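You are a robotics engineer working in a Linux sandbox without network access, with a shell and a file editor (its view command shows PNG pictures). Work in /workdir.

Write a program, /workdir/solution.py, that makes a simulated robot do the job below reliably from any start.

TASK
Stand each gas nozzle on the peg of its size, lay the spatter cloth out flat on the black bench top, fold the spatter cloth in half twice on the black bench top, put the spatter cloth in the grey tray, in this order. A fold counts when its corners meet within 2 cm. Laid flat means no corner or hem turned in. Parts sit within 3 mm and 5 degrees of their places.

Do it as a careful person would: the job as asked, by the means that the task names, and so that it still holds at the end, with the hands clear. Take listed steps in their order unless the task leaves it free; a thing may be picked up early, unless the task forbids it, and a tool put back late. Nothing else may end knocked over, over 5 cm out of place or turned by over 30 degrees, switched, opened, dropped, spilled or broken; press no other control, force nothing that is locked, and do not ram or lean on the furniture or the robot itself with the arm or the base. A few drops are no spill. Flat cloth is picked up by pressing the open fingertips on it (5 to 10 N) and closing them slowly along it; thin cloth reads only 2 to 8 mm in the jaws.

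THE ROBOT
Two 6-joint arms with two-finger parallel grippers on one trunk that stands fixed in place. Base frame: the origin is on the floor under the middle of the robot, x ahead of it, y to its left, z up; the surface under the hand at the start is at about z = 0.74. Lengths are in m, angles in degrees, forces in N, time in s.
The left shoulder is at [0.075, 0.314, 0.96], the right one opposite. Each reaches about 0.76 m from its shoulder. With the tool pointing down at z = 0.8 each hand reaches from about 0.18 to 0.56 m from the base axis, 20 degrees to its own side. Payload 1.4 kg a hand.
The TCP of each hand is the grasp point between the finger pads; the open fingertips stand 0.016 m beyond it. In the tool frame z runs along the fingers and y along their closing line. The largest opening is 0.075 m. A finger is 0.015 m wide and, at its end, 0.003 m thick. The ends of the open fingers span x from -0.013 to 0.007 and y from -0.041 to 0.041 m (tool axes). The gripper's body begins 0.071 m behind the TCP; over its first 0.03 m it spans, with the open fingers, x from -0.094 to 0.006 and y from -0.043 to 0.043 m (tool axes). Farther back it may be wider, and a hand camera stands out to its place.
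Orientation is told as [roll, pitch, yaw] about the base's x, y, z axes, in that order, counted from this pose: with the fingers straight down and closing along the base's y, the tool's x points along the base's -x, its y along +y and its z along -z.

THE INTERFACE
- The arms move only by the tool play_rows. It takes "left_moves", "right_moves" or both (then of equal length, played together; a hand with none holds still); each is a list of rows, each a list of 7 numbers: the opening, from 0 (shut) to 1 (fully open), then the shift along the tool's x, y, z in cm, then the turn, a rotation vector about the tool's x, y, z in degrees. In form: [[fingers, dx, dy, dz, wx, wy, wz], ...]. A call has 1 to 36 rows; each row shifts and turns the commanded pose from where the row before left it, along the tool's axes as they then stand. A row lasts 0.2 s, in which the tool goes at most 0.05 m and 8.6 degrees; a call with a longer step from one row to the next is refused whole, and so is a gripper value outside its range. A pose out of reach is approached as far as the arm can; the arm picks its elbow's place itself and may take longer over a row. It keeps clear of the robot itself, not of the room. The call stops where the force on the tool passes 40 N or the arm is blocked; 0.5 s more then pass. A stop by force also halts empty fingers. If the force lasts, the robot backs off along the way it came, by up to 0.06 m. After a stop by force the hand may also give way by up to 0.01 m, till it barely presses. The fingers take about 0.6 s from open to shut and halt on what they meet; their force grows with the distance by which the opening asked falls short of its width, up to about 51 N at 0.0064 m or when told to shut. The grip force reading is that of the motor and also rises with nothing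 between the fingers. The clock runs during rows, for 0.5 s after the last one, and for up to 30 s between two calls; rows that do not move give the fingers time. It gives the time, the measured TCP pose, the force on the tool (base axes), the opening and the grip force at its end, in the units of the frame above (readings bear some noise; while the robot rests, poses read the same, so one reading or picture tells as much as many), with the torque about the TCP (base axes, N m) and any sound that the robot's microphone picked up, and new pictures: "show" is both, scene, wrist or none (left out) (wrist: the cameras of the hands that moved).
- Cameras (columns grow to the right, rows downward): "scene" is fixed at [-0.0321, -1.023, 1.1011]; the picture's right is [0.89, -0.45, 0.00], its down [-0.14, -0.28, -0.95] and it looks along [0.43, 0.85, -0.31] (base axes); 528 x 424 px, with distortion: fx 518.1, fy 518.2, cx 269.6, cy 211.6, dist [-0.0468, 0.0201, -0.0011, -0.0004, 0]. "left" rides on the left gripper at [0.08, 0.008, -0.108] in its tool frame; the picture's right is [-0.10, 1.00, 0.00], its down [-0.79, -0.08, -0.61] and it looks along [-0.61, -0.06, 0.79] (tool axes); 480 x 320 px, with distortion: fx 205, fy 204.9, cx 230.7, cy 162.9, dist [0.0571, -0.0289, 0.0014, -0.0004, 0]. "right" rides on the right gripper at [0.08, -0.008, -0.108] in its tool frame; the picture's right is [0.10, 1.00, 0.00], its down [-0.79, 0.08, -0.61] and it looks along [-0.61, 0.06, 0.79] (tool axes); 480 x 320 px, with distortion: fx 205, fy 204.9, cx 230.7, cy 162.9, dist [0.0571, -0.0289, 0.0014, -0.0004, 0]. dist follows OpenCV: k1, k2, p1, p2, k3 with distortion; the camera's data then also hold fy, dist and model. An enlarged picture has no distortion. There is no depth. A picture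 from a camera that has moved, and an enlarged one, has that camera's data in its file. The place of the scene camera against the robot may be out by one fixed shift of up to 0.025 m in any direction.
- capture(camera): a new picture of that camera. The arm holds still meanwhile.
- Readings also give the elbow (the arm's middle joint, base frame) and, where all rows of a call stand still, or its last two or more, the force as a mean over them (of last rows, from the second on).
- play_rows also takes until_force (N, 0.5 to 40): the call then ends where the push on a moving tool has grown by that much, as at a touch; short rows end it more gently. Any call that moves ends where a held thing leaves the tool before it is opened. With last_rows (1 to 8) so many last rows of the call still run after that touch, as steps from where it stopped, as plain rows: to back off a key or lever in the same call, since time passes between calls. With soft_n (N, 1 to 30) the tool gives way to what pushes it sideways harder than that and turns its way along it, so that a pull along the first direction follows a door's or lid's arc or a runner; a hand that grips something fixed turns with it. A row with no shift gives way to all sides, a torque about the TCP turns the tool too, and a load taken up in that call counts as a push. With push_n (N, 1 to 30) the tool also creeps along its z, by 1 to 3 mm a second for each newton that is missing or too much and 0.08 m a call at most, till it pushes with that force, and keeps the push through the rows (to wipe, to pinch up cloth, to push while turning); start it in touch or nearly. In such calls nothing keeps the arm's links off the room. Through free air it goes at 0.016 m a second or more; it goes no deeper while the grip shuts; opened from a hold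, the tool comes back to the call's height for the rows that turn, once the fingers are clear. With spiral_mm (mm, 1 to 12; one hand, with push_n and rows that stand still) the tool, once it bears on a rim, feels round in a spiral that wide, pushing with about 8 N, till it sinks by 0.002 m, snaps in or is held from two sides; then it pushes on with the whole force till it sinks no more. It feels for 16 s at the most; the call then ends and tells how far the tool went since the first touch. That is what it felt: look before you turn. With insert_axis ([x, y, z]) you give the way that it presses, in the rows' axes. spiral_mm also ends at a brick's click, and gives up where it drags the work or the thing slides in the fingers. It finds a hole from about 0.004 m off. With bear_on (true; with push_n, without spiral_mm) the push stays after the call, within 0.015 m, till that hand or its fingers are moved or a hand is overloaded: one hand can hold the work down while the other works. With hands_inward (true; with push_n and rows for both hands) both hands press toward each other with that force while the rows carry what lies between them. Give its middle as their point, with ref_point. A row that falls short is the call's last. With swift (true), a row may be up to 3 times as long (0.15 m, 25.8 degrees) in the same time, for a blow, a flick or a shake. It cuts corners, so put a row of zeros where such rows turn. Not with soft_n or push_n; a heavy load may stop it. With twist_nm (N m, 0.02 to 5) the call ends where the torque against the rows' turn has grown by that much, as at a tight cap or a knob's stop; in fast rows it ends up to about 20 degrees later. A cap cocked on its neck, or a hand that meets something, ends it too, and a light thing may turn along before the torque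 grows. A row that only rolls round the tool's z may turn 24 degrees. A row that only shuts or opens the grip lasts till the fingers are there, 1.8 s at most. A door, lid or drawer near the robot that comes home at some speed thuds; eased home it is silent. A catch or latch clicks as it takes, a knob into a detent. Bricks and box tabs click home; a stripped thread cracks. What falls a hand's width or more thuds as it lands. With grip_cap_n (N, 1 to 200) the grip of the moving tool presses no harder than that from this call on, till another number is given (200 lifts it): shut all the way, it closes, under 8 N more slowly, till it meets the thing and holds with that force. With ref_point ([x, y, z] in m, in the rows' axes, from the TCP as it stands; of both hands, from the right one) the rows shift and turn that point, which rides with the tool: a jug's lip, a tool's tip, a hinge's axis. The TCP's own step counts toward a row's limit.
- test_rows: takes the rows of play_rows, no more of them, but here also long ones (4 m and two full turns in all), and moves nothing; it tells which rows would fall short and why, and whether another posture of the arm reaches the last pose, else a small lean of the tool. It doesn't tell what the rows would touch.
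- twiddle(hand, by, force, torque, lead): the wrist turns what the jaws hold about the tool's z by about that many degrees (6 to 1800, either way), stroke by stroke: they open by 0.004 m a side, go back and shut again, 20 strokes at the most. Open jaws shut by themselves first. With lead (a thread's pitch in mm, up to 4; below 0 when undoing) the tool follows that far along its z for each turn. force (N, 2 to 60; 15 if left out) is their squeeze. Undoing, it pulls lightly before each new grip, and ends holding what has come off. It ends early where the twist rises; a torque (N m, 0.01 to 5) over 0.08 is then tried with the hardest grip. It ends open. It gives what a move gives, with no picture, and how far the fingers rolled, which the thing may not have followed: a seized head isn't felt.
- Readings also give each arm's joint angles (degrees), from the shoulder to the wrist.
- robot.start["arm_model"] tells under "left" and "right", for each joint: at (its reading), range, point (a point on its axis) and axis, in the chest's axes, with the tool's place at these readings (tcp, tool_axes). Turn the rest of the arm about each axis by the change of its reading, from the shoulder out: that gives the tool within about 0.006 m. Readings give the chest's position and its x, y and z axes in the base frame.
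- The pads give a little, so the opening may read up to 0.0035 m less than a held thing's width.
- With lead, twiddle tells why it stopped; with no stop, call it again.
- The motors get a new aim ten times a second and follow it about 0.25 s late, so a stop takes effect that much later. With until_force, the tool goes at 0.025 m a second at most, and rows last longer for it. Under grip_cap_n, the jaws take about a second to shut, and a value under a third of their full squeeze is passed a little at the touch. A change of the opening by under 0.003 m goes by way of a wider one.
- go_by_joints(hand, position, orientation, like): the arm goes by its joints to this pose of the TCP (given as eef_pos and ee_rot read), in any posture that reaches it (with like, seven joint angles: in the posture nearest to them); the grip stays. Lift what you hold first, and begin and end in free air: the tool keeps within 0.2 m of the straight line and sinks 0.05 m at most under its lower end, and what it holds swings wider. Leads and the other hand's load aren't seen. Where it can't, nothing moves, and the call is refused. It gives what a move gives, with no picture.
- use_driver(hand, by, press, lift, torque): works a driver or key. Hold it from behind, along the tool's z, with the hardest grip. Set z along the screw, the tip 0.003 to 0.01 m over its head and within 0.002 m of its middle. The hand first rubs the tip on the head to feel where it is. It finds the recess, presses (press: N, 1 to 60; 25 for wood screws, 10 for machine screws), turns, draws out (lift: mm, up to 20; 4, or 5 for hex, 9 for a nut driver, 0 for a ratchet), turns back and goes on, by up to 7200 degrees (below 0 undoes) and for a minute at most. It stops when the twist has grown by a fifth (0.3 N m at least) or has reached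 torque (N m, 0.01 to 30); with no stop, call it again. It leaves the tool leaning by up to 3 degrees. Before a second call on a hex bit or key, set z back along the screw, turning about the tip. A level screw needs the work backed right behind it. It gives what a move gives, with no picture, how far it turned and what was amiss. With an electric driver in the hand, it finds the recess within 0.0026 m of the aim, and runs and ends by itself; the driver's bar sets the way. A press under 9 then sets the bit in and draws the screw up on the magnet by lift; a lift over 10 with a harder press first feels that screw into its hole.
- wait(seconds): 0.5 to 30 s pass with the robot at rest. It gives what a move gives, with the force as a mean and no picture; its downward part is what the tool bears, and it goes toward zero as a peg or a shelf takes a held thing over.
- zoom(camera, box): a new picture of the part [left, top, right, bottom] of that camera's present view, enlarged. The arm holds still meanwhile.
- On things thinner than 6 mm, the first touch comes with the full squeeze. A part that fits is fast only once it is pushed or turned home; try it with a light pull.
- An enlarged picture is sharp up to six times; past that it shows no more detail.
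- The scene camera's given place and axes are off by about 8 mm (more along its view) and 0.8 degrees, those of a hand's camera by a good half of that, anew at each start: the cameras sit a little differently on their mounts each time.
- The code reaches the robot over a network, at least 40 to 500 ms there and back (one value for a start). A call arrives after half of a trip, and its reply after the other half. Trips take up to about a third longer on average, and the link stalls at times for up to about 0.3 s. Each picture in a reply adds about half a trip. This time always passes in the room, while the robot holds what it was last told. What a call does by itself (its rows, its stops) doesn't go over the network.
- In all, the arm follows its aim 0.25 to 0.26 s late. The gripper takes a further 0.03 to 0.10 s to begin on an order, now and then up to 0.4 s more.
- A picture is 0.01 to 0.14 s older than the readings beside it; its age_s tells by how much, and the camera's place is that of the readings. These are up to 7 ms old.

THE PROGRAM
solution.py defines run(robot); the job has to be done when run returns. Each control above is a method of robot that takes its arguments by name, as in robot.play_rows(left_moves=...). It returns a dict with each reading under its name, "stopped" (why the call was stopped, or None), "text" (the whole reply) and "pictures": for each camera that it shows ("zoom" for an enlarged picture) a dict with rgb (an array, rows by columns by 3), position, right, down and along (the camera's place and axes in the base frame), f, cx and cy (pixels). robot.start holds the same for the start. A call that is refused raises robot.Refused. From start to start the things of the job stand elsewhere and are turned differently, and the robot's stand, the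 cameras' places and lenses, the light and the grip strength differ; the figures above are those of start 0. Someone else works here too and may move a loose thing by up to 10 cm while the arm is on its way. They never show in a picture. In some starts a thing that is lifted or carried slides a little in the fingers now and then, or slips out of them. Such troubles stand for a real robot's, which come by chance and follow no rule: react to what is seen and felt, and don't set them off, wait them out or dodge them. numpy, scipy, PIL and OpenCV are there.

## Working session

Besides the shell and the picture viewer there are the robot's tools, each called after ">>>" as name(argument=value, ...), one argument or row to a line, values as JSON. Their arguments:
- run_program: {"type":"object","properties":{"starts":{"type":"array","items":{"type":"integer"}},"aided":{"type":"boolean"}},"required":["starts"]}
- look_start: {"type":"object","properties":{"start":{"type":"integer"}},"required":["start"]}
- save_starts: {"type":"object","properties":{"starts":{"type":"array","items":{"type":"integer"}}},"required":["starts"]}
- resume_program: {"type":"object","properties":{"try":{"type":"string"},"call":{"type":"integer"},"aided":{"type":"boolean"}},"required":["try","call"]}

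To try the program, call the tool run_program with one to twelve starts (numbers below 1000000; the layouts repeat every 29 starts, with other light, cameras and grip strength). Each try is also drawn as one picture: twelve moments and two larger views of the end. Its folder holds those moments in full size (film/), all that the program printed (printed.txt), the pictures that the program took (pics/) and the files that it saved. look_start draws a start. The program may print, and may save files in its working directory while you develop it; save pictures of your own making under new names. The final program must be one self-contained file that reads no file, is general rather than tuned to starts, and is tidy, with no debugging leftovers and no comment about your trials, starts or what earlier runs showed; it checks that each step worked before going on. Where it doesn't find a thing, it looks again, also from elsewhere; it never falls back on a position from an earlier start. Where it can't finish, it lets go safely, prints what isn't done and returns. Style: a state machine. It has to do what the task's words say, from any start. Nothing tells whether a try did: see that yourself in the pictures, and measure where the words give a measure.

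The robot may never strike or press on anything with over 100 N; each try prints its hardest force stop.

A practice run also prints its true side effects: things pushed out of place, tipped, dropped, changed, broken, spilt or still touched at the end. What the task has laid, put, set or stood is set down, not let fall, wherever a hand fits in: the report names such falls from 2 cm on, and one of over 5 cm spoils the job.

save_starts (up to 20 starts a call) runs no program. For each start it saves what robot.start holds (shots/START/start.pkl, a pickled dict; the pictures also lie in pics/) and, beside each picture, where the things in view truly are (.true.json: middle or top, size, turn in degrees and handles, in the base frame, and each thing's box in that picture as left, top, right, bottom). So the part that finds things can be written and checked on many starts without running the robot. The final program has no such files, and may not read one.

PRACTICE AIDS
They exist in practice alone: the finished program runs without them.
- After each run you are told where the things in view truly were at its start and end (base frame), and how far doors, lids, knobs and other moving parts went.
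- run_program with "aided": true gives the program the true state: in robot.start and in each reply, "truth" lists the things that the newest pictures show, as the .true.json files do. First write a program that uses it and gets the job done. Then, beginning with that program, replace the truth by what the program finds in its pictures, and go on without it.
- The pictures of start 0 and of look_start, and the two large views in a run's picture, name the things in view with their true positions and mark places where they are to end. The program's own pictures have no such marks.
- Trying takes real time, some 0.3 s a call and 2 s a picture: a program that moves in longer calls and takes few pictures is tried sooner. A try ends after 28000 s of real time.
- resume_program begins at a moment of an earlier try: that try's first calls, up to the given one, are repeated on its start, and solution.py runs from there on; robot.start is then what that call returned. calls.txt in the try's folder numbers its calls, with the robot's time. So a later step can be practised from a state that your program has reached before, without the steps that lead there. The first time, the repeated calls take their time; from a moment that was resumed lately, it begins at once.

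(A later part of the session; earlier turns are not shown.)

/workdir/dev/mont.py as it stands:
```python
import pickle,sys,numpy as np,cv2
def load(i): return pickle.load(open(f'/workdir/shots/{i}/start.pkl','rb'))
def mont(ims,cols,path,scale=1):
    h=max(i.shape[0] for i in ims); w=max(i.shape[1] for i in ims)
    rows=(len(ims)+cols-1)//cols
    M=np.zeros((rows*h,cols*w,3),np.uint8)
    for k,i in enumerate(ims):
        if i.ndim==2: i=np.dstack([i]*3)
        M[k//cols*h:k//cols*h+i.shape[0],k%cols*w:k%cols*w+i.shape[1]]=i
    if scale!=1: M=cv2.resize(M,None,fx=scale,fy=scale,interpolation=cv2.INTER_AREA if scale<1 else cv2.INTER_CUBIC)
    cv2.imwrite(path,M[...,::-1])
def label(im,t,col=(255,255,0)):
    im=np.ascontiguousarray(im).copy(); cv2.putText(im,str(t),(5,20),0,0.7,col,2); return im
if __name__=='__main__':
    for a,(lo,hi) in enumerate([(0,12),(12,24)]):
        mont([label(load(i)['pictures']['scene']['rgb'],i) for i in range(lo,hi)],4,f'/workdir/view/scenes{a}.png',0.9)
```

View /workdir/view/scenes0.png

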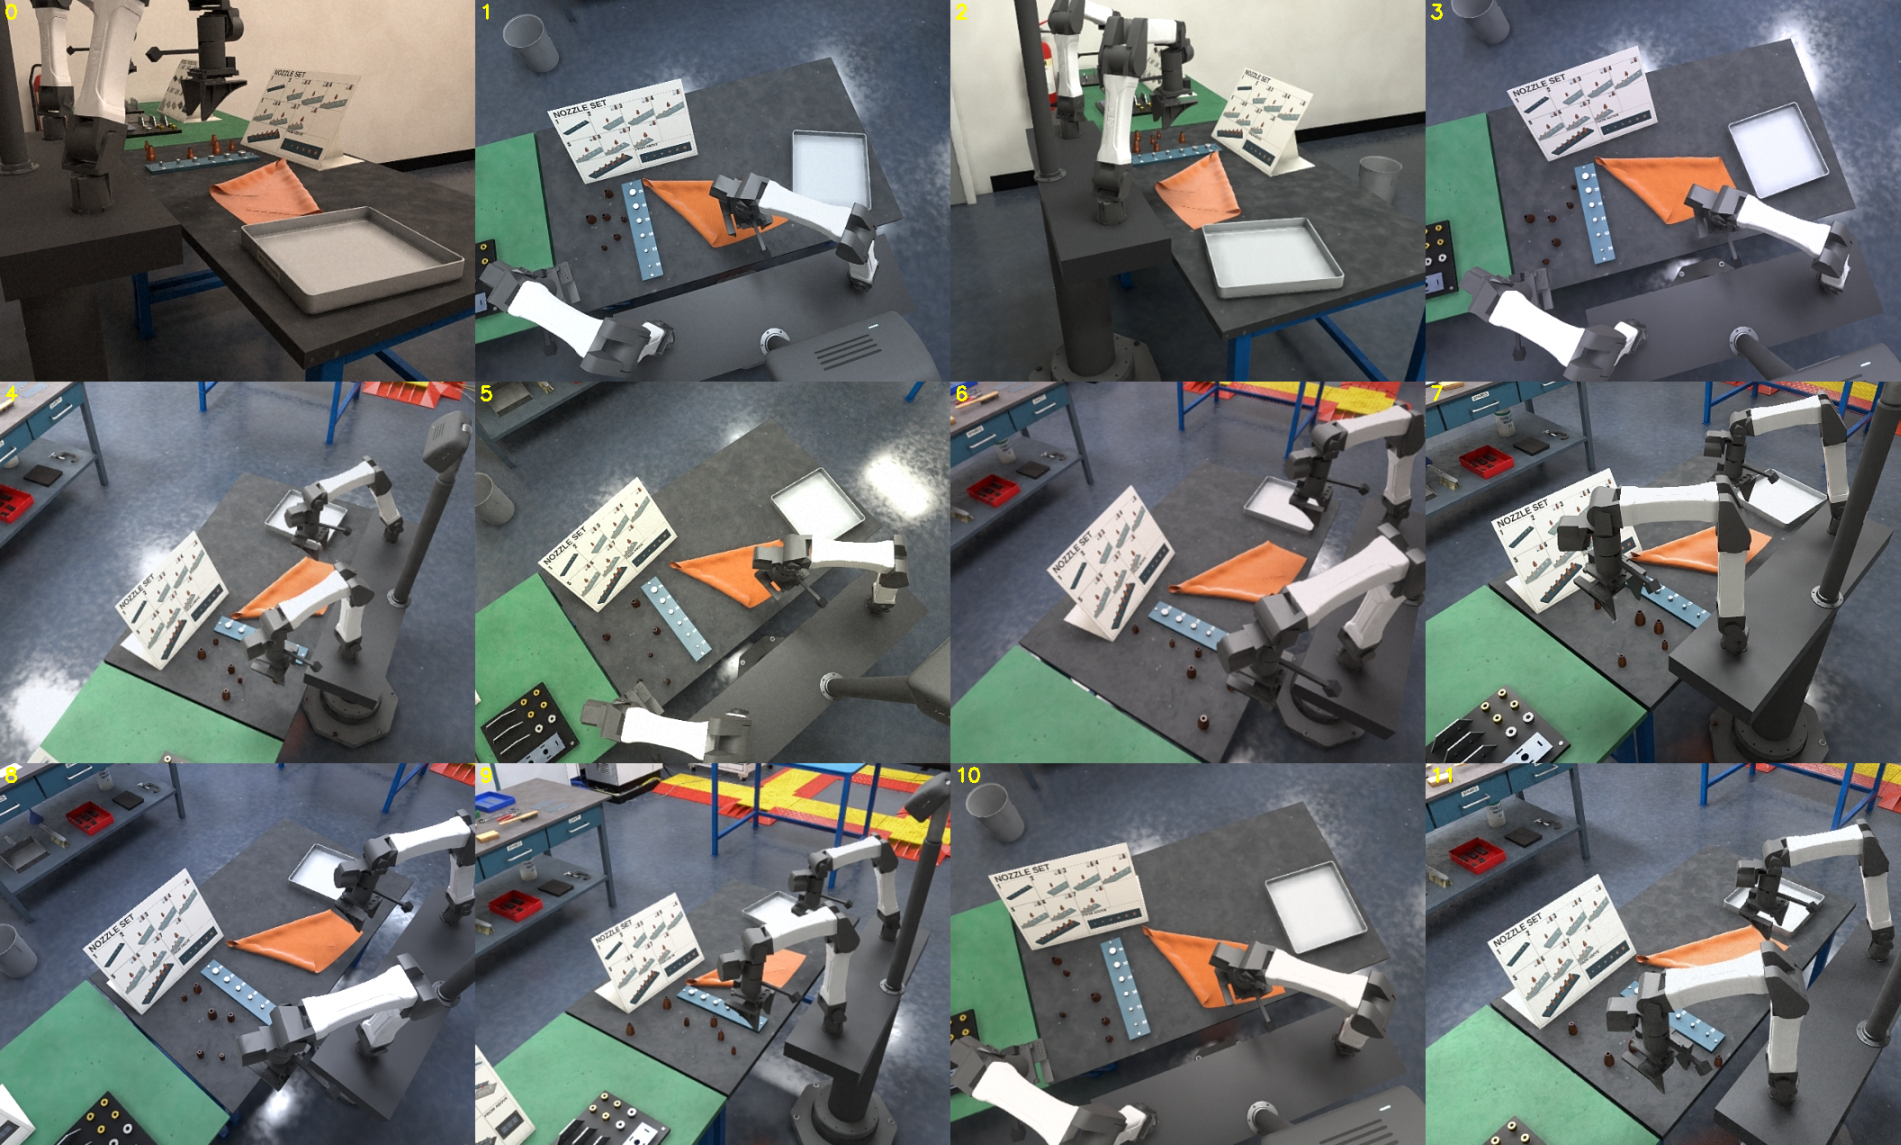

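View /workdir/view/scenes1.png

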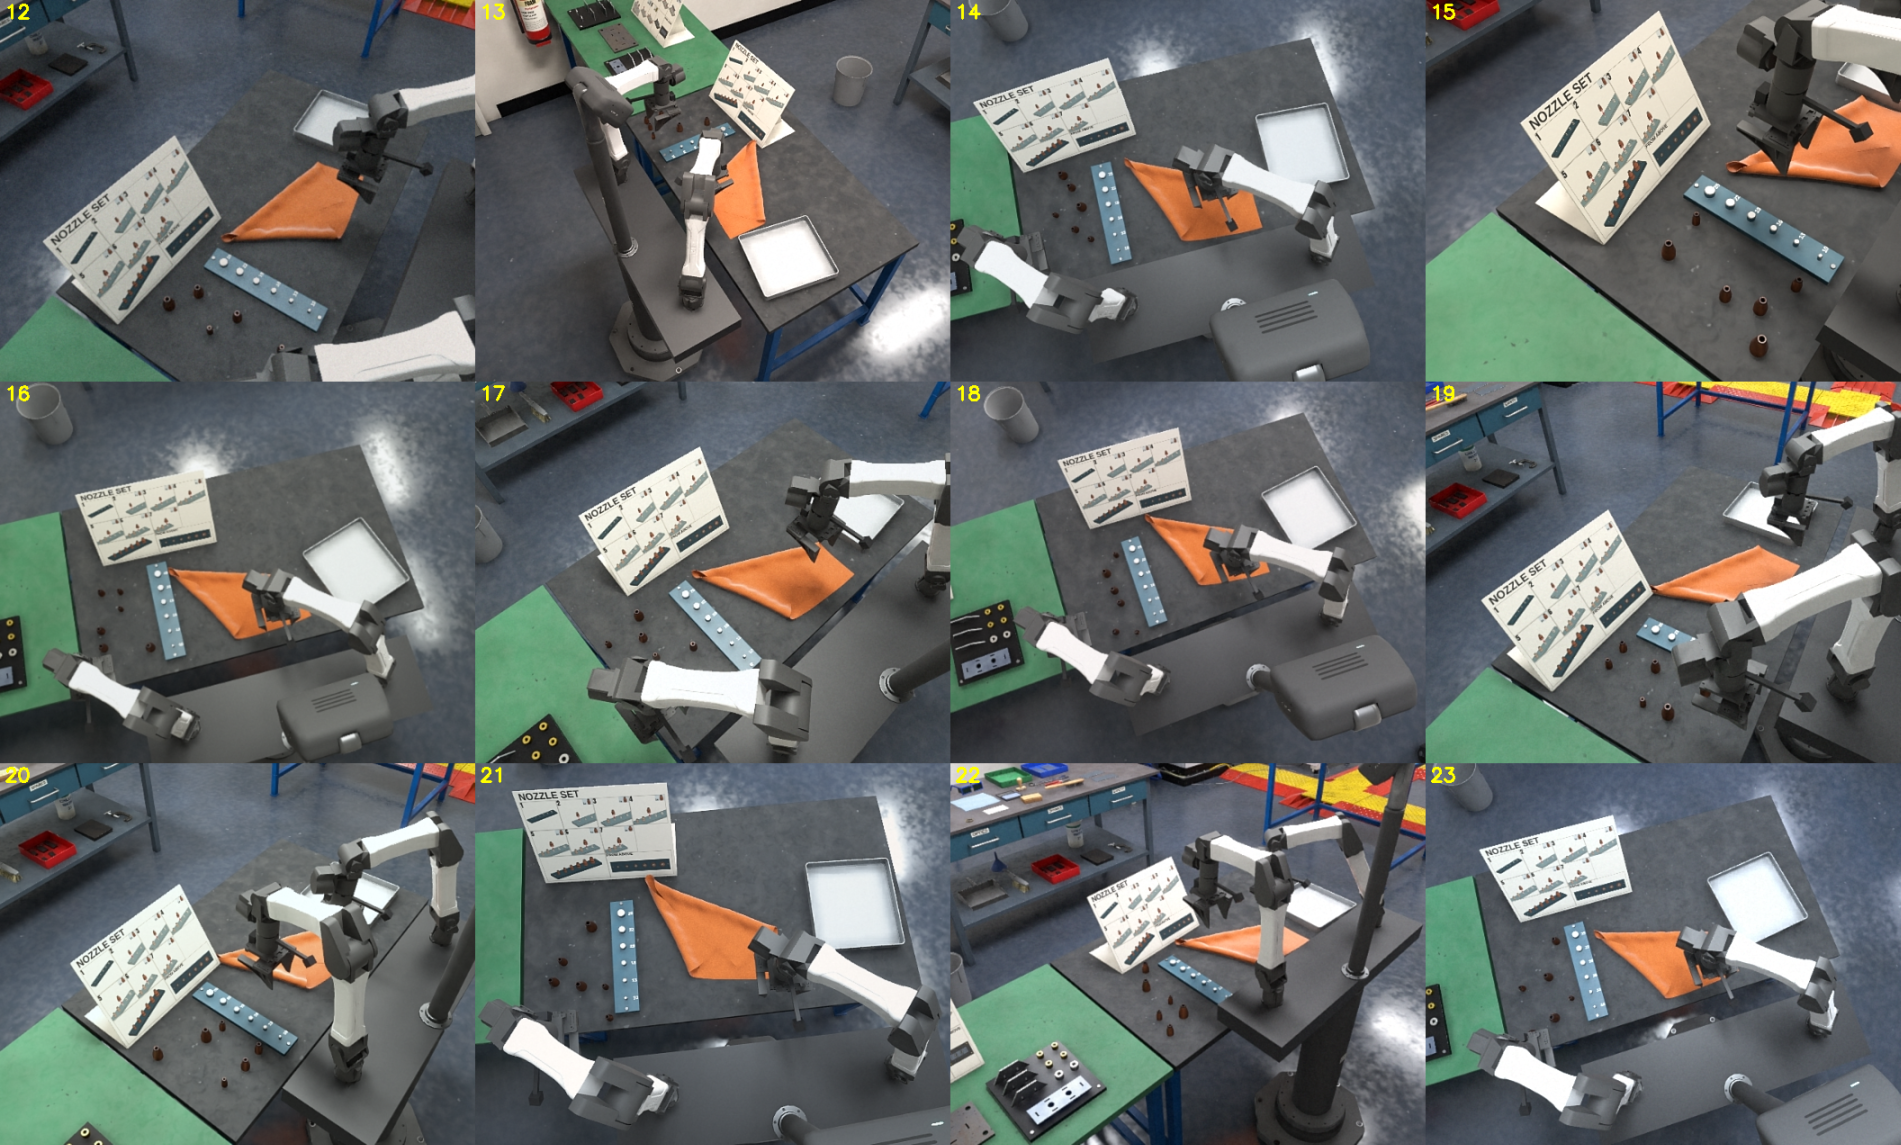

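```bash
cd /workdir; cat > dev/summ.py <<'E'
import json,pickle,numpy as np
for i in range(29):
    T={}
    for c in ['scene','left','right']:
        for t in json.load(open(f'shots/{i}/pics/000_{c}.true.json'))['things']:
            k=t['name']+('_top' if 'top' in t else '')
            T[k]=t
    s=pickle.load(open(f'shots/{i}/start.pkl','rb'))
    c=T.get('spatter cloth',{})
    b=T.get('black bench top_top',{}); g=T.get('grey tray',{})
    print(i,'cam',np.round(s['pictures']['scene']['position'],2),'L',s['left_eef_pos'],'R',s['right_eef_pos'])
    print('   bench',b.get('top'),b.get('size'),b.get('yaw'),'tray',g.get('centre'),g.get('size'),g.get('yaw'))
    print('   cloth',c.get('centre'),c.get('own_corners'),c.get('lies_open'),c.get('top_z'))
    print('   noz',[(k.split(' mil')[0][:8],v['centre'][:2]) for k,v in T.items() if 'nozzle' in k])
    o=[k for k in T if 'nozzle' not in k and k not in('spatter cloth','black bench top_top','grey tray','grey tray_top')]
    if o: print('   other',o)
E
python3 dev/summ.py
```

```text
0 cam [-0.03 -1.02  1.1 ] L [0.2314, 0.5005, 0.9628] R [0.3216, -0.0908, 0.9645]
   bench [0.6, -0.03, 0.74] [1.18, 0.68] -90.0 tray [0.452, -0.446, 0.757] [0.27, 0.29, 0.035] -95.0
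   cloth [0.518, -0.065, 0.745] [[0.482, -0.095, 0.744], [0.379, -0.282, 0.741], [0.405, -0.151, 0.742], [0.694, 0.148, 0.765]] 0.52 0.768
   noz [('ten', [0.366, 0.531]), ('thirteen', [0.625, 0.392]), ('sixteen', [0.457, 0.342]), ('nineteen', [0.601, 0.487]), ('twenty-t', [0.561, 0.374]), ('twenty-f', [0.343, 0.399])]
   other ['wide bush', 'corner boss']
1 cam [0.09 0.12 1.97] L [0.2081, 0.5042, 1.0124] R [0.2736, -0.011, 0.9646]
   bench [0.55, 0.02, 0.74] [1.18, 0.68] -90.0 tray None None None
   cloth [0.43, 0.041, 0.745] [[0.397, 0.009, 0.744], [0.306, -0.185, 0.741], [0.324, -0.053, 0.742], [0.591, 0.266, 0.765]] 0.51 0.768
   noz [('ten', [0.388, 0.447]), ('thirteen', [0.467, 0.362]), ('sixteen', [0.412, 0.398]), ('nineteen', [0.491, 0.42]), ('twenty-t', [0.573, 0.395]), ('twenty-f', [0.499, 0.472])]
2 cam [-0.14 -1.3   1.43] L [0.2257, 0.5043, 0.9632] R [0.2688, -0.052, 0.9962]
   bench [0.55, -0.03, 0.74] [1.18, 0.68] -90.0 tray None None None
   cloth [0.414, -0.014, 0.745] [[0.381, -0.046, 0.744], [0.294, -0.241, 0.741], [0.309, -0.109, 0.742], [0.571, 0.214, 0.765]] 0.52 0.768
   noz [('ten', [0.421, 0.461]), ('thirteen', [0.381, 0.414]), ('sixteen', [0.37, 0.327]), ('nineteen', [0.494, 0.387]), ('twenty-t', [0.334, 0.464]), ('twenty-f', [0.301, 0.36])]
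   other ['wide bush', 'corner boss', 'slotted top plate']
3 cam [0.2  0.15 2.  ] L [0.2004, 0.5208, 1.0153] R [0.2734, -0.0056, 0.9643]
   bench [0.6, 0.07, 0.74] [1.18, 0.68] -90.0 tray None None None
   cloth [0.509, 0.082, 0.745] [[0.477, 0.049, 0.744], [0.394, -0.148, 0.741], [0.406, -0.016, 0.742], [0.662, 0.312, 0.765]] 0.51 0.768
   noz [('ten', [0.576, 0.411]), ('thirteen', [0.347, 0.555]), ('sixteen', [0.516, 0.437]), ('nineteen', [0.486, 0.507]), ('twenty-t', [0.401, 0.509]), ('twenty-f', [0.506, 0.582])]
4 cam [0.   1.26 2.26] L [0.1912, 0.5274, 0.9644] R [0.2731, 0.0029, 0.9654]
   bench [0.5, 0.02, 0.74] [1.18, 0.68] -90.0 tray None None None
   cloth [0.34, 0.049, 0.745] [[0.305, 0.02, 0.744], [0.203, -0.169, 0.741], [0.228, -0.038, 0.742], [0.514, 0.265, 0.765]] 0.52 0.768
   noz [('ten', [0.368, 0.492]), ('thirteen', [0.514, 0.388]), ('sixteen', [0.256, 0.437]), ('nineteen', [0.412, 0.468]), ('twenty-t', [0.386, 0.564]), ('twenty-f', [0.535, 0.457])]
   other ['wide bush', 'corner boss']
5 cam [0.2  0.27 1.96] L [0.2324, 0.4963, 0.9638] R [0.2699, -0.0457, 0.9996]
   bench [0.6, -0.03, 0.74] [1.18, 0.68] -90.0 tray None None None
   cloth [0.462, -0.047, 0.745] [[0.424, -0.073, 0.744], [0.306, -0.252, 0.741], [0.343, -0.124, 0.742], [0.654, 0.153, 0.765]] 0.52 0.768
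   noz [('ten', [0.416, 0.41]), ('thirteen', [0.365, 0.492]), ('sixteen', [0.306, 0.417]), ('nineteen', [0.567, 0.499]), ('twenty-t', [0.473, 0.343]), ('twenty-f', [0.604, 0.345])]
   other ['wide bush', 'corner boss']
6 cam [0.21 0.86 1.66] L [0.1997, 0.5213, 0.9633] R [0.2707, -0.042, 0.9982]
   bench [0.6, 0.07, 0.74] [1.18, 0.68] -90.0 tray [0.451, -0.37, 0.757] [0.27, 0.29, 0.035] -90.0
   cloth [0.445, 0.08, 0.745] [[0.406, 0.056, 0.744], [0.279, -0.116, 0.741], [0.322, 0.01, 0.742], [0.648, 0.268, 0.765]] 0.51 0.768
   noz [('ten', [0.524, 0.439]), ('thirteen', [0.65, 0.454]), ('sixteen', [0.439, 0.428]), ('nineteen', [0.31, 0.47]), ('twenty-t', [0.426, 0.492]), ('twenty-f', [0.329, 0.597])]
7 cam [-0.27  0.96  1.76] L [0.2421, 0.4862, 1.0288] R [0.3169, -0.0989, 0.9645]
   bench [0.5, -0.08, 0.74] [1.18, 0.68] -90.0 tray None None None
   cloth [0.41, -0.058, 0.745] [[0.373, -0.088, 0.744], [0.269, -0.274, 0.741], [0.296, -0.144, 0.742], [0.598, 0.147, 0.757]] 0.52 0.768
   noz [('ten', [0.244, 0.352]), ('thirteen', [0.499, 0.365]), ('sixteen', [0.296, 0.468]), ('nineteen', [0.531, 0.294]), ('twenty-t', [0.297, 0.315]), ('twenty-f', [0.361, 0.326])]
   other ['wide bush', 'corner boss', 'slotted top plate']
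8 cam [0.13 0.71 1.78] L [0.1864, 0.524, 0.9875] R [0.2728, 0.0008, 0.9643]
   bench [0.6, 0.07, 0.74] [1.18, 0.68] -90.0 tray None None None
   cloth [0.452, 0.053, 0.745] [[0.413, 0.029, 0.744], [0.284, -0.142, 0.741], [0.329, -0.017, 0.742], [0.656, 0.24, 0.765]] 0.52 0.768
   noz [('ten', [0.381, 0.568]), ('thirteen', [0.617, 0.503]), ('sixteen', [0.439, 0.606]), ('nineteen', [0.446, 0.454]), ('twenty-t', [0.606, 0.449]), ('twenty-f', [0.501, 0.486])]
9 cam [-0.22  1.45  1.97] L [0.2077, 0.5161, 1.0078] R [0.2692, -0.0468, 0.9857]
   bench [0.6, 0.02, 0.74] [1.18, 0.68] -90.0 tray None None None
   cloth [0.481, 0.056, 0.745] [[0.445, 0.027, 0.744], [0.34, -0.159, 0.741], [0.368, -0.029, 0.742], [0.659, 0.268, 0.765]] 0.51 0.768
   noz [('ten', [0.324, 0.467]), ('thirteen', [0.531, 0.441]), ('sixteen', [0.394, 0.433]), ('nineteen', [0.451, 0.391]), ('twenty-t', [0.674, 0.578]), ('twenty-f', [0.646, 0.404])]
10 cam [0.12 0.11 1.95] L [0.2285, 0.4968, 1.027] R [0.2634, -0.0683, 0.9643]
   bench [0.6, -0.03, 0.74] [1.18, 0.68] -90.0 tray None None None
   cloth [0.44, -0.046, 0.745] [[0.4, -0.069, 0.744], [0.267, -0.236, 0.741], [0.315, -0.112, 0.742], [0.649, 0.135, 0.765]] 0.52 0.768
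   noz [('ten', [0.449, 0.48]), ('thirteen', [0.584, 0.433]), ('sixteen', [0.323, 0.357]), ('nineteen', [0.382, 0.352]), ('twenty-t', [0.637, 0.454]), ('twenty-f', [0.469, 0.361])]
11 cam [-0.1   0.92  1.88] L [0.2497, 0.4808, 0.9632] R [0.3212, -0.0922, 0.9647]
   bench [0.6, -0.08, 0.74] [1.18, 0.68] -90.0 tray None None None
   cloth [0.504, -0.09, 0.745] [[0.465, -0.114, 0.744], [0.336, -0.285, 0.741], [0.381, -0.159, 0.742], [0.708, 0.097, 0.765]] 0.51 0.768
   noz [('ten', [0.33, 0.312]), ('thirteen', [0.574, 0.275]), ('sixteen', [0.263, 0.26]), ('nineteen', [0.658, 0.434]), ('twenty-t', [0.502, 0.445]), ('twenty-f', [0.48, 0.365])]
   other ['wide bush', 'corner boss', 'slotted top plate']
12 cam [0.27 0.62 1.76] L [0.2499, 0.4839, 0.963] R [0.322, -0.084, 0.9646]
   bench [0.6, -0.08, 0.74] [1.18, 0.68] -90.0 tray None None None
   cloth [0.499, -0.086, 0.745] [[0.467, -0.119, 0.744], [0.383, -0.316, 0.741], [0.396, -0.183, 0.742], [0.653, 0.145, 0.765]] 0.52 0.768
   noz [('ten', [0.528, 0.385]), ('thirteen', [0.351, 0.332]), ('sixteen', [0.299, 0.436]), ('nineteen', [0.487, 0.319]), ('twenty-t', [0.612, 0.316]), ('twenty-f', [0.659, 0.384])]
   other ['wide bush', 'corner boss', 'slotted top plate']
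13 cam [-0.24 -0.96  2.32] L [0.253, 0.3629, 1.0187] R [0.2718, 0.004, 0.9653]
   bench [0.6, 0.12, 0.74] [1.18, 0.68] -90.0 tray [0.465, -0.275, 0.757] [0.27, 0.29, 0.035] -101.0
   cloth [0.496, 0.102, 0.745] [[0.457, 0.078, 0.744], [0.33, -0.095, 0.741], [0.372, 0.031, 0.742], [0.706, 0.284, 0.76]] 0.52 0.77
   noz [('ten', [0.314, 0.54]), ('thirteen', [0.326, 0.598]), ('sixteen', [0.33, 0.645]), ('nineteen', [0.566, 0.495]), ('twenty-t', [0.439, 0.523]), ('twenty-f', [0.404, 0.636])]
14 cam [0.1  0.09 1.99] L [0.202, 0.5246, 0.963] R [0.2715, -0.0165, 0.9883]
   bench [0.5, 0.02, 0.74] [1.18, 0.68] -90.0 tray None None None
   cloth [0.346, 0.026, 0.745] [[0.308, 0.0, 0.744], [0.187, -0.177, 0.741], [0.226, -0.05, 0.742], [0.541, 0.222, 0.765]] 0.52 0.768
   noz [('ten', [0.405, 0.496]), ('thirteen', [0.295, 0.395]), ('sixteen', [0.34, 0.44]), ('nineteen', [0.488, 0.425]), ('twenty-t', [0.538, 0.446]), ('twenty-f', [0.411, 0.404])]
   other ['wide bush', 'corner boss']
15 cam [0.15 0.84 1.6 ] L [0.3476, 0.2389, 0.964] R [0.2656, -0.0628, 0.9644]
   bench [0.5, -0.03, 0.74] [1.18, 0.68] -90.0 tray [0.316, -0.401, 0.757] [0.27, 0.29, 0.035] -89.0
   cloth [0.349, -0.047, 0.745] [[0.315, -0.076, 0.745], [0.214, -0.27, 0.744], [0.239, -0.135, 0.742], [0.515, 0.175, 0.766]] 0.52 0.768
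   noz [('ten', [0.484, 0.332]), ('thirteen', [0.242, 0.337]), ('sixteen', [0.338, 0.437]), ('nineteen', [0.273, 0.418]), ('twenty-t', [0.481, 0.428]), ('twenty-f', [0.236, 0.484]), ('nozzle l', [0.708, 0.29])]
16 cam [0.01 0.15 2.31] L [0.2075, 0.5181, 0.9631] R [0.2712, -0.0171, 0.9655]
   bench [0.6, 0.02, 0.74] [1.18, 0.68] -90.0 tray [0.45, -0.38, 0.757] [0.27, 0.29, 0.035] -72.0
   cloth [0.45, 0.046, 0.745] [[0.417, 0.014, 0.744], [0.323, -0.178, 0.741], [0.342, -0.046, 0.742], [0.614, 0.269, 0.765]] 0.51 0.768
   noz [('ten', [0.509, 0.462]), ('thirteen', [0.572, 0.454]), ('sixteen', [0.584, 0.519]), ('nineteen', [0.449, 0.542]), ('twenty-t', [0.389, 0.542]), ('twenty-f', [0.351, 0.387])]
   other ['wide bush']
17 cam [0.08 0.46 1.81] L [0.2468, 0.4868, 0.9632] R [0.3191, -0.0998, 0.9651]
   bench [0.55, -0.08, 0.74] [1.18, 0.68] -90.0 tray [0.437, -0.46, 0.757] [0.27, 0.29, 0.035] -85.0
   cloth [0.406, -0.053, 0.745] [[0.367, -0.079, 0.744], [0.246, -0.255, 0.741], [0.285, -0.128, 0.742], [0.602, 0.142, 0.765]] 0.52 0.768
   noz [('ten', [0.581, 0.482]), ('thirteen', [0.456, 0.399]), ('sixteen', [0.408, 0.298]), ('nineteen', [0.53, 0.393]), ('twenty-t', [0.595, 0.36]), ('twenty-f', [0.286, 0.37])]
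   other ['wide bush', 'corner boss', 'slotted top plate']
18 cam [0.08 0.19 2.01] L [0.2299, 0.5043, 0.9639] R [0.2717, -0.0349, 0.9654]
   bench [0.55, -0.03, 0.74] [1.18, 0.68] -90.0 tray None None None
   cloth [0.46, -0.013, 0.745] [[0.421, -0.037, 0.744], [0.289, -0.205, 0.741], [0.336, -0.08, 0.742], [0.668, 0.17, 0.765]] 0.52 0.768
   noz [('ten', [0.244, 0.343]), ('thirteen', [0.552, 0.329]), ('sixteen', [0.272, 0.416]), ('nineteen', [0.367, 0.367]), ('twenty-t', [0.421, 0.375]), ('twenty-f', [0.494, 0.384])]
   other ['wide bush', 'corner boss', 'slotted top plate']
19 cam [0.17 0.85 1.64] L [0.2114, 0.5141, 0.9608] R [0.2704, -0.0425, 0.9655]
   bench [0.55, 0.02, 0.74] [1.18, 0.68] -90.0 tray [0.449, -0.389, 0.757] [0.27, 0.29, 0.035] -92.0
   cloth [0.446, 0.015, 0.745] [[0.404, -0.006, 0.744], [0.265, -0.169, 0.741], [0.317, -0.046, 0.742], [0.668, 0.178, 0.76]] 0.51 0.771
   noz [('ten', [0.467, 0.511]), ('thirteen', [0.606, 0.463]), ('sixteen', [0.603, 0.4]), ('nineteen', [0.492, 0.409]), ('twenty-t', [0.345, 0.403]), ('twenty-f', [0.4, 0.502])]
   other ['wide bush']
20 cam [-0.13  0.94  1.89] L [0.3255, 0.2223, 0.9646] R [0.2701, -0.043, 0.9646]
   bench [0.55, -0.03, 0.74] [1.18, 0.68] -90.0 tray None None None
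   cloth [0.449, -0.036, 0.745] [[0.407, -0.058, 0.744], [0.271, -0.222, 0.741], [0.322, -0.099, 0.742], [0.665, 0.135, 0.764]] 0.52 0.767
   noz [('ten', [0.322, 0.466]), ('thirteen', [0.444, 0.328]), ('sixteen', [0.313, 0.325]), ('nineteen', [0.311, 0.389]), ('twenty-t', [0.527, 0.513]), ('twenty-f', [0.459, 0.384]), ('nozzle l', [0.711, 0.342])]
21 cam [0.1  0.16 1.98] L [0.1717, 0.538, 0.9645] R [0.2721, -0.0121, 0.9645]
   bench [0.6, 0.12, 0.74] [1.18, 0.68] -90.0 tray None None None
   cloth [0.515, 0.141, 0.745] [[0.477, 0.116, 0.744], [0.351, -0.058, 0.741], [0.393, 0.073, 0.742], [0.729, 0.32, 0.752]] 0.52 0.768
   noz [('ten', [0.378, 0.471]), ('thirteen', [0.285, 0.463]), ('sixteen', [0.468, 0.596]), ('nineteen', [0.408, 0.623]), ('twenty-t', [0.387, 0.542]), ('twenty-f', [0.571, 0.507])]
22 cam [-0.58  1.26  1.88] L [0.3085, 0.2892, 1.0316] R [0.2724, -0.0021, 0.9653]
   bench [0.5, 0.02, 0.74] [1.18, 0.68] -90.0 tray [0.382, -0.388, 0.757] [0.27, 0.29, 0.035] -92.0
   cloth [0.406, 0.011, 0.745] [[0.368, -0.015, 0.744], [0.247, -0.192, 0.741], [0.286, -0.064, 0.742], [0.601, 0.207, 0.765]] 0.52 0.768
   noz [('ten', [0.364, 0.447]), ('thirteen', [0.334, 0.523]), ('sixteen', [0.26, 0.543]), ('nineteen', [0.553, 0.397]), ('twenty-t', [0.474, 0.46]), ('twenty-f', [0.29, 0.457]), ('nozzle l', [0.707, 0.264])]
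23 cam [0.17 0.18 2.  ] L [0.1875, 0.5254, 0.9642] R [0.274, -0.0086, 0.9645]
   bench [0.6, 0.07, 0.74] [1.18, 0.68] -90.0 tray [0.537, -0.304, 0.757] [0.27, 0.29, 0.035] -82.0
   cloth [0.433, 0.069, 0.745] [[0.4, 0.037, 0.744], [0.308, -0.156, 0.741], [0.326, -0.024, 0.742], [0.595, 0.293, 0.765]] 0.51 0.768
   noz [('ten', [0.388, 0.431]), ('thirteen', [0.471, 0.585]), ('sixteen', [0.313, 0.585]), ('nineteen', [0.603, 0.434]), ('twenty-t', [0.484, 0.489]), ('twenty-f', [0.34, 0.502])]
24 cam [0.02 0.15 2.29] L [0.2319, 0.4996, 1.0042] R [0.3179, -0.1001, 0.9646]
   bench [0.6, -0.03, 0.74] [1.18, 0.68] -90.0 tray [0.484, -0.429, 0.757] [0.27, 0.29, 0.035] -70.0
   cloth [0.501, -0.042, 0.745] [[0.464, -0.07, 0.744], [0.352, -0.252, 0.741], [0.384, -0.123, 0.742], [0.686, 0.163, 0.765]] 0.52 0.768
   noz [('ten', [0.445, 0.476]), ('thirteen', [0.465, 0.385]), ('sixteen', [0.304, 0.328]), ('nineteen', [0.616, 0.382]), ('twenty-t', [0.546, 0.419]), ('twenty-f', [0.381, 0.366])]
   other ['wide bush']
25 cam [0.12 0.1  1.96] L [0.2522, 0.4752, 1.0008] R [0.3168, -0.1068, 0.9648]
   bench [0.55, -0.08, 0.74] [1.18, 0.68] -90.0 tray [0.392, -0.486, 0.757] [0.27, 0.29, 0.035] -76.0
   cloth [0.398, -0.067, 0.745] [[0.356, -0.086, 0.744], [0.208, -0.241, 0.741], [0.267, -0.121, 0.742], [0.622, 0.095, 0.765]] 0.52 0.768
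   noz [('ten', [0.417, 0.305]), ('thirteen', [0.551, 0.41]), ('sixteen', [0.506, 0.298]), ('nineteen', [0.256, 0.343]), ('twenty-t', [0.406, 0.379]), ('twenty-f', [0.605, 0.328])]
   other ['wide bush', 'corner boss', 'slotted top plate']
26 cam [0.03 0.85 1.5 ] L [0.3277, 0.2192, 0.964] R [0.2678, -0.0448, 0.9653]
   bench [0.5, -0.08, 0.74] [1.18, 0.68] -90.0 tray None None None
   cloth [0.391, -0.102, 0.745] [[0.352, -0.128, 0.744], [0.232, -0.305, 0.741], [0.271, -0.177, 0.742], [0.587, 0.092, 0.765]] 0.51 0.767
   noz [('ten', [0.401, 0.4]), ('thirteen', [0.32, 0.406]), ('sixteen', [0.377, 0.469]), ('nineteen', [0.273, 0.432]), ('twenty-t', [0.229, 0.371]), ('twenty-f', [0.28, 0.31]), ('nozzle l', [0.695, 0.247])]
27 cam [-0.13  0.69  1.47] L [0.3153, 0.1128, 0.9652] R [0.3046, -0.1337, 0.9862]
   bench [0.55, -0.13, 0.74] [1.18, 0.68] -90.0 tray [0.384, -0.504, 0.757] [0.27, 0.29, 0.035] -87.0
   cloth [0.445, -0.131, 0.745] [[0.409, -0.16, 0.744], [0.308, -0.349, 0.741], [0.333, -0.218, 0.742], [0.619, 0.085, 0.765]] 0.52 0.768
   noz [('ten', [0.318, 0.249]), ('thirteen', [0.27, 0.252]), ('sixteen', [0.3, 0.397]), ('nineteen', [0.407, 0.275]), ('twenty-t', [0.305, 0.319]), ('twenty-f', [0.48, 0.328]), ('nozzle l', [0.734, 0.139])]
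28 cam [0.2  0.28 1.99] L [0.2123, 0.5153, 0.9638] R [0.2729, -0.0253, 0.9645]
   bench [0.6, 0.02, 0.74] [1.18, 0.68] -90.0 tray None None None
   cloth [0.492, 0.013, 0.745] [[0.466, -0.02, 0.744], [0.397, -0.228, 0.745], [0.397, -0.09, 0.742], [0.623, 0.258, 0.764]] 0.52 0.767
   noz [('ten', [0.365, 0.436]), ('thirteen', [0.541, 0.446]), ('sixteen', [0.304, 0.436]), ('nineteen', [0.586, 0.397]), ('twenty-t', [0.429, 0.44]), ('twenty-f', [0.559, 0.498])]
   other ['wide bush']
```

```bash
cd /workdir; cat > solution.py <<'E'
import numpy as np, pickle, os, time
from scipy.spatial.transform import Rotation as Rot
R0=np.diag([-1.,1,-1])
def rot(rpy): return Rot.from_euler('xyz',rpy,degrees=True).as_matrix()@R0
def show(r,h):
    print(h,r['time_s'],r[h+'_eef_pos'],r[h+'_ee_rot'],r[h+'_ft_force'],r[h+'_joint angles'],r['stopped'])
def rows(p0,R0_,p1,R1,g,step=0.03):
    rv=Rot.from_matrix(R0_.T@R1).as_rotvec()
    n=int(max(1,np.ceil(np.linalg.norm(p1-p0)/step),np.ceil(np.degrees(np.linalg.norm(rv))/7)))
    out=[];R=R0_
    for i in range(n):
        d=R.T@(p1-p0)/n*100
        out.append([g,*d,*np.degrees(rv/n)]); R=R@Rot.from_rotvec(rv/n).as_matrix()
    return [[float(x) for x in r] for r in out]
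def run(robot):
    print(os.getcwd(),os.listdir('.'))
    s=robot.start
    print(s.keys())
    t=time.time()
    r=robot.zoom(camera='scene',box=[60,0,240,150]); print(r.keys(),r['text']); print(time.time()-t)
    print({k:(v.shape if k=='rgb' else v) for k,v in r['pictures']['zoom'].items()})
    robot.zoom(camera='scene',box=[60,140,240,290])
    robot.zoom(camera='scene',box=[170,100,370,270])
    h='left'
    p=np.array(s[h+'_eef_pos']);R=rot(s[h+'_ee_rot'])
    for tgt,rpy in [([0.40,0.45,0.95],[0,0,0]),([0.45,0.38,0.95],[0,30,0]),([0.45,0.38,0.85],[0,0,0]),([0.45,0.38,0.85],[0,0,90]),([0.45,0.38,0.85],[0,0,0])]:
        t=time.time()
        r=robot.play_rows(left_moves=rows(p,R,np.array(tgt),rot(rpy),1),show='wrist'); show(r,h); print(time.time()-t)
        p=np.array(tgt);R=rot(rpy)
        r=robot.wait(seconds=1); show(r,h)
        r=robot.play_rows(left_moves=[[1,0,0,0,0,0,0]]*2); show(r,h)
        robot.zoom(camera='left',box=[120,0,360,160])
    print(r['text'])
    print(robot.test_rows(left_moves=[[1,-30,0,0,0,0,0]]))
E
```

```text
(no output)
```

>>> run_program(
  starts=[21],
  aided=true,
)

```text
start 21: the program ran to its end; ended at 29 s after 24 calls; force stops 0; side effects: none; picture: runs/004_start21/film.png
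truly, at the start (base frame, m): ten millimetre gas nozzle middle [0.378, 0.471, 0.756], turned 170.0 degrees; thirteen millimetre gas nozzle middle [0.285, 0.463, 0.758], turned 46.0 degrees; sixteen millimetre gas nozzle middle [0.468, 0.596, 0.759], turned -119.0 degrees; nineteen millimetre gas nozzle middle [0.408, 0.623, 0.761], turned 20.0 degrees; twenty-two millimetre gas nozzle middle [0.387, 0.542, 0.762], turned 0.0 degrees; twenty-five millimetre gas nozzle middle [0.571, 0.507, 0.763], turned -29.0 degrees; spatter cloth middle [0.515, 0.141, 0.745], its own corners [[0.477, 0.116, 0.744], [0.351, -0.058, 0.741], [0.393, 0.073, 0.742], [0.729, 0.32, 0.752]], 52% lying open; black bench top top [0.6, 0.12, 0.74], turned -90.0 degrees; grey tray top [0.555, -0.311, 0.744], turned -92.0 degrees
truly, at the end (base frame, m): ten millimetre gas nozzle middle [0.378, 0.471, 0.756], turned 170.0 degrees; thirteen millimetre gas nozzle middle [0.285, 0.463, 0.758], turned 46.0 degrees; sixteen millimetre gas nozzle middle [0.468, 0.596, 0.759], turned -119.0 degrees; nineteen millimetre gas nozzle middle [0.408, 0.623, 0.761], turned 20.0 degrees; twenty-five millimetre gas nozzle middle [0.571, 0.507, 0.763], turned -29.0 degrees; spatter cloth middle [0.515, 0.141, 0.745], its own corners [[0.477, 0.116, 0.744], [0.351, -0.058, 0.741], [0.393, 0.073, 0.742], [0.729, 0.32, 0.752]], 52% lying open; black bench top top [0.6, 0.12, 0.74], turned -90.0 degrees; grey tray top [0.555, -0.311, 0.744], turned -92.0 degrees; nozzle leaflet middle [0.823, 0.435, 0.873], turned -93.0 degrees
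eef_pos: [0.2721, -0.0121, 0.9645]
right_ee_rot: [0.2, 0.1, 0.1]
right_ft_force: [0.1, -0.7, 0.2]
right_mean force: [0.04, 0.0, 0.17]
right_moment: [-0.01, -0.03, 0.03]
right_gripper_width: 0.075
right_finger_force: 0.0
right_joint angles: [48.3, 25.3, 0.0, 77.1, 77.5, 89.8, 48.1]
right_elbow: [0.148, -0.2009, 1.1988]
left joints allow a turn about the tool's z of: [100.0, -140.0]
chest position: [-0.0, 0.0001, 0.9602]
chest axes: [[1.0, 0.0, 0.0], [0.0, 1.0, 0.0], [0.0, 0.0, 1.0]]
{'stopped': None, 'text': "left hand would fall short: row 1 (row 1: the arm can't take that pose from this posture; short by 0.143 m and 0.0 degrees; no clear posture reaches the last pose from here)", 'left hand would fall short': "row 1 (row 1: the arm can't take that pose from this posture; short by 0.143 m and 0.0 degrees; no clear posture reaches the last pose from here)", 'truth': [{'name': 'ten millimetre gas nozzle', 'centre': [0.378, 0.471, 0.756], 'size': [0.017, 0.017, 0.033], 'yaw': 170.0, 'tilt': 0, 'foot_top_z': [0.74, 0.773]}, {'name': 'thirteen millimetre gas nozzle', 'centre': [0.285, 0.463, 0.758], 'size': [0.02, 0.02, 0.036], 'yaw': 46.0, 'tilt': 0, 'foot_top_z': [0.74, 0.776]}, {'name': 'sixteen millimetre gas nozzle', 'centre': [0.468, 0.596, 0.759], 'size': [0.023, 0.023, 0.038], 'yaw': -119.0, 'tilt': 0, 'foot_top_z': [0.74, 0.778]}, {'name': 'nineteen millimetre gas nozzle', 'centre': [0.408, 0.623, 0.761], 'size': [0.026, 0.026, 0.041], 'yaw': 20.0, 'tilt': 0, 'foot_top_z': [0.74, 0.781]}, {'name': 'twenty-two millimetre gas nozzle', 'centre': [0.387, 0.542, 0.762], 'size': [0.029, 0.029, 0.044], 'yaw': 0.0, 'tilt': 0, 'foot_top_z': [0.74, 0.784]}, {'name': 'twenty-five millimetre gas nozzle', 'centre': [0.571, 0.507, 0.763], 'size': [0.032, 0.032, 0.046], 'yaw': -29.0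, 'tilt': 0, 'foot_top_z': [0.74, 0.786]}, {'name': 'spatter cloth', 'centre': [0.515, 0.141, 0.745], 'corners': [[0.503, -0.064, 0.746], [0.729, 0.32, 0.752], [0.698, 0.326, 0.758], [0.351, -0.058, 0.741]], 'top_z': 0.768, 'own_corners': [[0.477, 0.116, 0.744], [0.351, -0.058, 0.741], [0.393, 0.073, 0.742], [0.729, 0.32, 0.752]], 'lies_open': 0.52}, {'name': 'black bench top', 'top': [0.6, 0.12, 0.74], 'size': [1.18, 0.68], 'yaw': -90.0}, {'name': 'grey tray', 'top': [0.555, -0.311, 0.744], 'size': [0.254, 0.274], 'yaw': -92.0}, {'name': 'nozzle leaflet', 'centre': [0.823, 0.435, 0.873], 'size': [0.42, 0.193, 0.265], 'yaw': -93.0, 'tilt': 0, 'foot_top_z': [0.74, 1.005]}], 'pictures': {}}
```

```bash
cd /workdir; ls runs/004_start21 runs/004_start21/*/; head -c 5000 runs/004_start21/printed.txt; head -30 runs/004_start21/calls.txt | cut -c1-200
```

```text
runs/004_start21:
calls.txt
film
film.png
pics
printed.txt
solution.py

runs/004_start21/film/:
00_0s.png
01_5s.png
02_5s.png
03_11s.png
04_11s.png
05_16s.png
06_16s.png
07_21s.png
08_21s.png
09_28s.png
10_28s.png
11_29s.png

runs/004_start21/pics/:
000_left.json
000_left.png
000_right.json
000_right.png
000_scene.json
000_scene.png
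001_zoom.json
001_zoom.png
002_zoom.json
002_zoom.png
003_zoom.json
003_zoom.png
004_left.json
004_left.png
008_zoom.json
008_zoom.png
009_left.json
009_left.png
013_zoom.json
013_zoom.png
014_left.json
014_left.png
017_zoom.json
017_zoom.png
019_left.json
019_left.png
023_zoom.json
023_zoom.png
024_left.json
024_left.png
028_zoom.json
028_zoom.png
/workdir/runs/004_start21 ['.link', 'solution.py', 'printed.txt', 'pics']
dict_keys(['stopped', 'text', 'time_s', 'left_eef_pos', 'left_ee_rot', 'left_ft_force', 'left_moment', 'left_gripper_width', 'left_finger_force', 'left_joint angles', 'left_elbow', 'right_eef_pos', 'right_ee_rot', 'right_ft_force', 'right_moment', 'right_gripper_width', 'right_finger_force', 'right_joint angles', 'right_elbow', 'chest position', 'chest axes', 'truth', 'pictures', 'arm_model'])
dict_keys(['stopped', 'text', '2.78 times; it has an f, cx and cy of its own', 'truth', 'pictures']) 2.78 times; it has an f, cx and cy of its own
1.0632264614105225
{'position': array([0.0988, 0.1628, 1.9809]), 'right': array([-0.1214, -0.9926,  0.    ]), 'down': array([-0.9572,  0.1171, -0.2647]), 'along': array([ 0.2627, -0.0321, -0.9643]), 'f': 1293.5, 'cx': 600.5, 'cy': 596.0, 'age_s': 0.049, 'rgb': (425, 528, 3)}
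left 3.5 [0.4002, 0.4507, 0.9524] [0.3, -0.2, 0.1] [-2.8, -1.5, -2.2] [-21.4, 31.9, 0.0, 70.0, 77.9, 90.2, -21.3] None
3.6090190410614014
left 5.3 [0.4005, 0.4507, 0.9524] [0.3, -0.3, 0.1] [-2.9, -0.3, -0.4] [-21.4, 31.9, 0.0, 69.9, 77.8, 90.1, -21.3] None
left 6.4 [0.4005, 0.4507, 0.9524] [0.3, -0.3, 0.1] [-2.0, -1.0, -0.3] [-21.4, 31.9, 0.0, 69.9, 77.8, 90.1, -21.3] None
left 7.8 [0.4147, 0.4369, 0.9519] [0.0, 5.0, -0.1] [-1.9, -0.2, -1.2] [-18.3, 40.2, 0.0, 57.7, 86.9, 91.6, -18.3] None
1.9416844844818115
left 9.6 [0.4148, 0.4369, 0.9519] [0.0, 5.0, -0.1] [-2.6, -0.3, -0.7] [-18.3, 40.2, 0.0, 57.7, 86.9, 91.6, -18.3] None
left 10.7 [0.4148, 0.4369, 0.9519] [0.0, 5.0, -0.1] [-1.8, -0.7, -0.8] [-18.3, 40.2, 0.0, 57.7, 86.8, 91.6, -18.3] None
left 12.7 [0.452, 0.4364, 0.8524] [0.3, -23.0, -0.4] [1.8, 0.3, 0.5] [-20.2, 25.9, 0.0, 102.7, 29.6, 82.4, -19.1] None
2.1202285289764404
left 14.5 [0.4518, 0.4365, 0.8524] [0.4, -23.0, -0.4] [1.6, 1.4, -0.2] [-20.3, 25.9, 0.0, 102.7, 29.6, 82.4, -19.1] None
left 15.6 [0.4518, 0.4365, 0.8524] [0.3, -23.0, -0.3] [2.1, -0.1, 0.3] [-20.3, 25.9, 0.0, 102.7, 29.6, 82.4, -19.1] None
left 19.2 [0.4509, 0.434, 0.8535] [-22.9, -0.1, 89.5] [0.7, 1.4, -0.8] [-28.6, 24.0, 0.0, 109.4, 26.3, 79.2, 62.8] None
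3.743887186050415
left 21.0 [0.4509, 0.4341, 0.8534] [-22.8, -0.1, 89.5] [1.3, 0.7, -0.3] [-28.6, 24.0, 0.0, 109.4, 26.3, 79.2, 62.8] None
left 22.1 [0.4508, 0.4341, 0.8535] [-22.8, -0.1, 89.5] [0.8, 1.6, -0.5] [-28.6, 24.0, 0.0, 109.4, 26.3, 79.2, 62.8] None
left 25.7 [0.4516, 0.437, 0.8554] [-0.5, -23.6, 0.5] [0.3, 0.5, -0.4] [-20.7, 25.4, 0.0, 102.9, 29.6, 81.6, -18.6] None
2.883936882019043
left 27.5 [0.4516, 0.4369, 0.8554] [-0.5, -23.6, 0.6] [-0.4, 0.4, -0.5] [-20.7, 25.4, 0.0, 102.9, 29.6, 81.6, -18.6] None
left 28.6 [0.4516, 0.4369, 0.8554] [-0.5, -23.6, 0.6] [0.5, 0.2, -0.8] [-20.7, 25.4, 0.0, 102.9, 29.6, 81.6, -18.6] None
time_s: 28.6
left_eef_pos: [0.4516, 0.4369, 0.8554]
left_ee_rot: [-0.5, -23.6, 0.6]
left_ft_force: [0.5, 0.2, -0.8]
left_mean force: [0.99, 0.48, -0.1]
left_moment: [-0.02, -0.04, 0.0]
left_gripper_width: 0.075
left_finger_force: 0.0
left_joint angles: [-20.7, 25.4, 0.0, 102.9, 29.6, 81.6, -18.6]
left_elbow: [0.1849, 0.347, 1.1989]
right_eef_pos: [0.2721, -0.0121, 0.9645]
right_ee_rot: [0.2, 0.1, 0.1]
right_ft_force: [0.1, -0.7, 0.2]
right_mean force: [0.04, 0.0, 0.17]
right_moment: [-0.01, -0.03, 0.03]
right_gripper_width: 0.075
right_finger_force: 0.0
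right_joint angles: [48.3, 25.3, 0.0, 77.1, 77.5, 89.8, 48.1]
right_elbow: [0.148, -0.2009, 1.1988]
left joints allow a turn about the tool's z of: [100.0, -140.0]
chest position: [-0.0, 0.0001, 0.9602]
chest axes: [[1.0, 0.0, 0.0], [0.0, 1.0, 0.0], [0.0, 0.0, 1.0]]
{'stopped': None, 'text': "left hand would fall short: row 1 (row 1: the arm can't take that pose from this posture; short by 0.143 m and 0.0 degrees; no clear posture reaches the last pose from here)", 'left hand would fall short': "row 1 (row 1: the arm can't take that pose from this posture; short by 0.143 m and 0.0 degrees; no clear posture reaches the last pose from here)", 'truth': [{'name': 'ten millimetre gas nozzle', 'centre': [0.378, 0.471, 0.756], 'size': [0.017, 0.017, 0.033], 'yaw': 170.0, 'tilt': 0, 'foot_top_z': [0.74, 0.773]}, {'name': 'thirteen millimetre gas nozzle', 'centre': [0.285, 0.463, 0.758], 'size': [0.02, 0.02, 0.036], 'yaw': 46.0, 'tilt': 0, 'foot_top_z': [0.74, 0.776]}, {'name': 'sixteen millimetre gas nozzle', 'centre': [0.468, 0.596, 0.759], 'size': [0.023, 0.023, 0.038], 'yaw': -119.0, 'tilt': 0, 'foot_top_z': [0.74, 0.778]}, {'name': 'nineteen millimetre gas nozzle', 'centre': [0.408, 0.623, 0.761], 'size': [0.026, 0.026, 0.041], 'yaw': 20.0, 'tilt': 0, 'foot_top_z': [0.74, 0.781]}, {'name': 'twenty-two millimetre gas nozzle', 'centre': [0.387, 0.542, 0.762], 'size': [0.029, 0.029, 0.044], 'yaw': 0.0, 'tilt': 0, 'foot_top_z': [0.74, 0.784]}, {'name': 'twenty-five millimetre gas nozzle', 'centre': [0.571, 0.507, 0.763], 'size': [0.032, 0.032, 0.046], 'yaw': -29.0, 'tilt': 0, 'foot_top_z': [0.74, 0.786]}, {'name': 'spatter cloth', '1 0.2 s zoom
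2 0.5 s zoom
3 0.8 s zoom
4 3.5 s play_rows
5 5.3 s wait
6 6.4 s play_rows
7 6.6 s zoom
8 7.8 s play_rows
9 9.6 s wait
10 10.7 s play_rows
11 10.9 s zoom
12 12.7 s play_rows
13 14.5 s wait
14 15.6 s play_rows
15 15.8 s zoom
16 19.2 s play_rows
17 21.0 s wait
18 22.1 s play_rows
19 22.3 s zoom
20 25.7 s play_rows
21 27.5 s wait
22 28.6 s play_rows
23 28.8 s zoom
24 29.1 s test_rows
```

```bash
cd /workdir; cat > dev/m.py <<'E'
#!/usr/bin/env python3
# usage: m.py out cols scale files...
import sys,cv2,os
sys.path.insert(0,'/workdir/dev')
from mont import mont,label
out,cols,sc=sys.argv[1],int(sys.argv[2]),float(sys.argv[3])
mont([label(cv2.imread(f)[...,::-1],os.path.basename(f)[:-4]) for f in sys.argv[4:]],cols,f'/workdir/view/{out}.png',sc)
E
chmod +x dev/m.py; cd runs/004_start21/pics; ../../../dev/m.py a 3 1 001_zoom.png 002_zoom.png 003_zoom.png 004_left.png 008_zoom.png 014_left.png 017_zoom.png 019_left.png 023_zoom.png; cat 008_zoom.json
```

```text
{"position": [0.3204, 0.4583, 1.06], "right": [0.0947, 0.9955, 0.0051], "down": [0.7843, -0.0778, 0.6155], "along": [0.6131, -0.0542, -0.7881], "f": 416.3, "cx": 221.6, "cy": 325.0, "age_s": 0.026}
```

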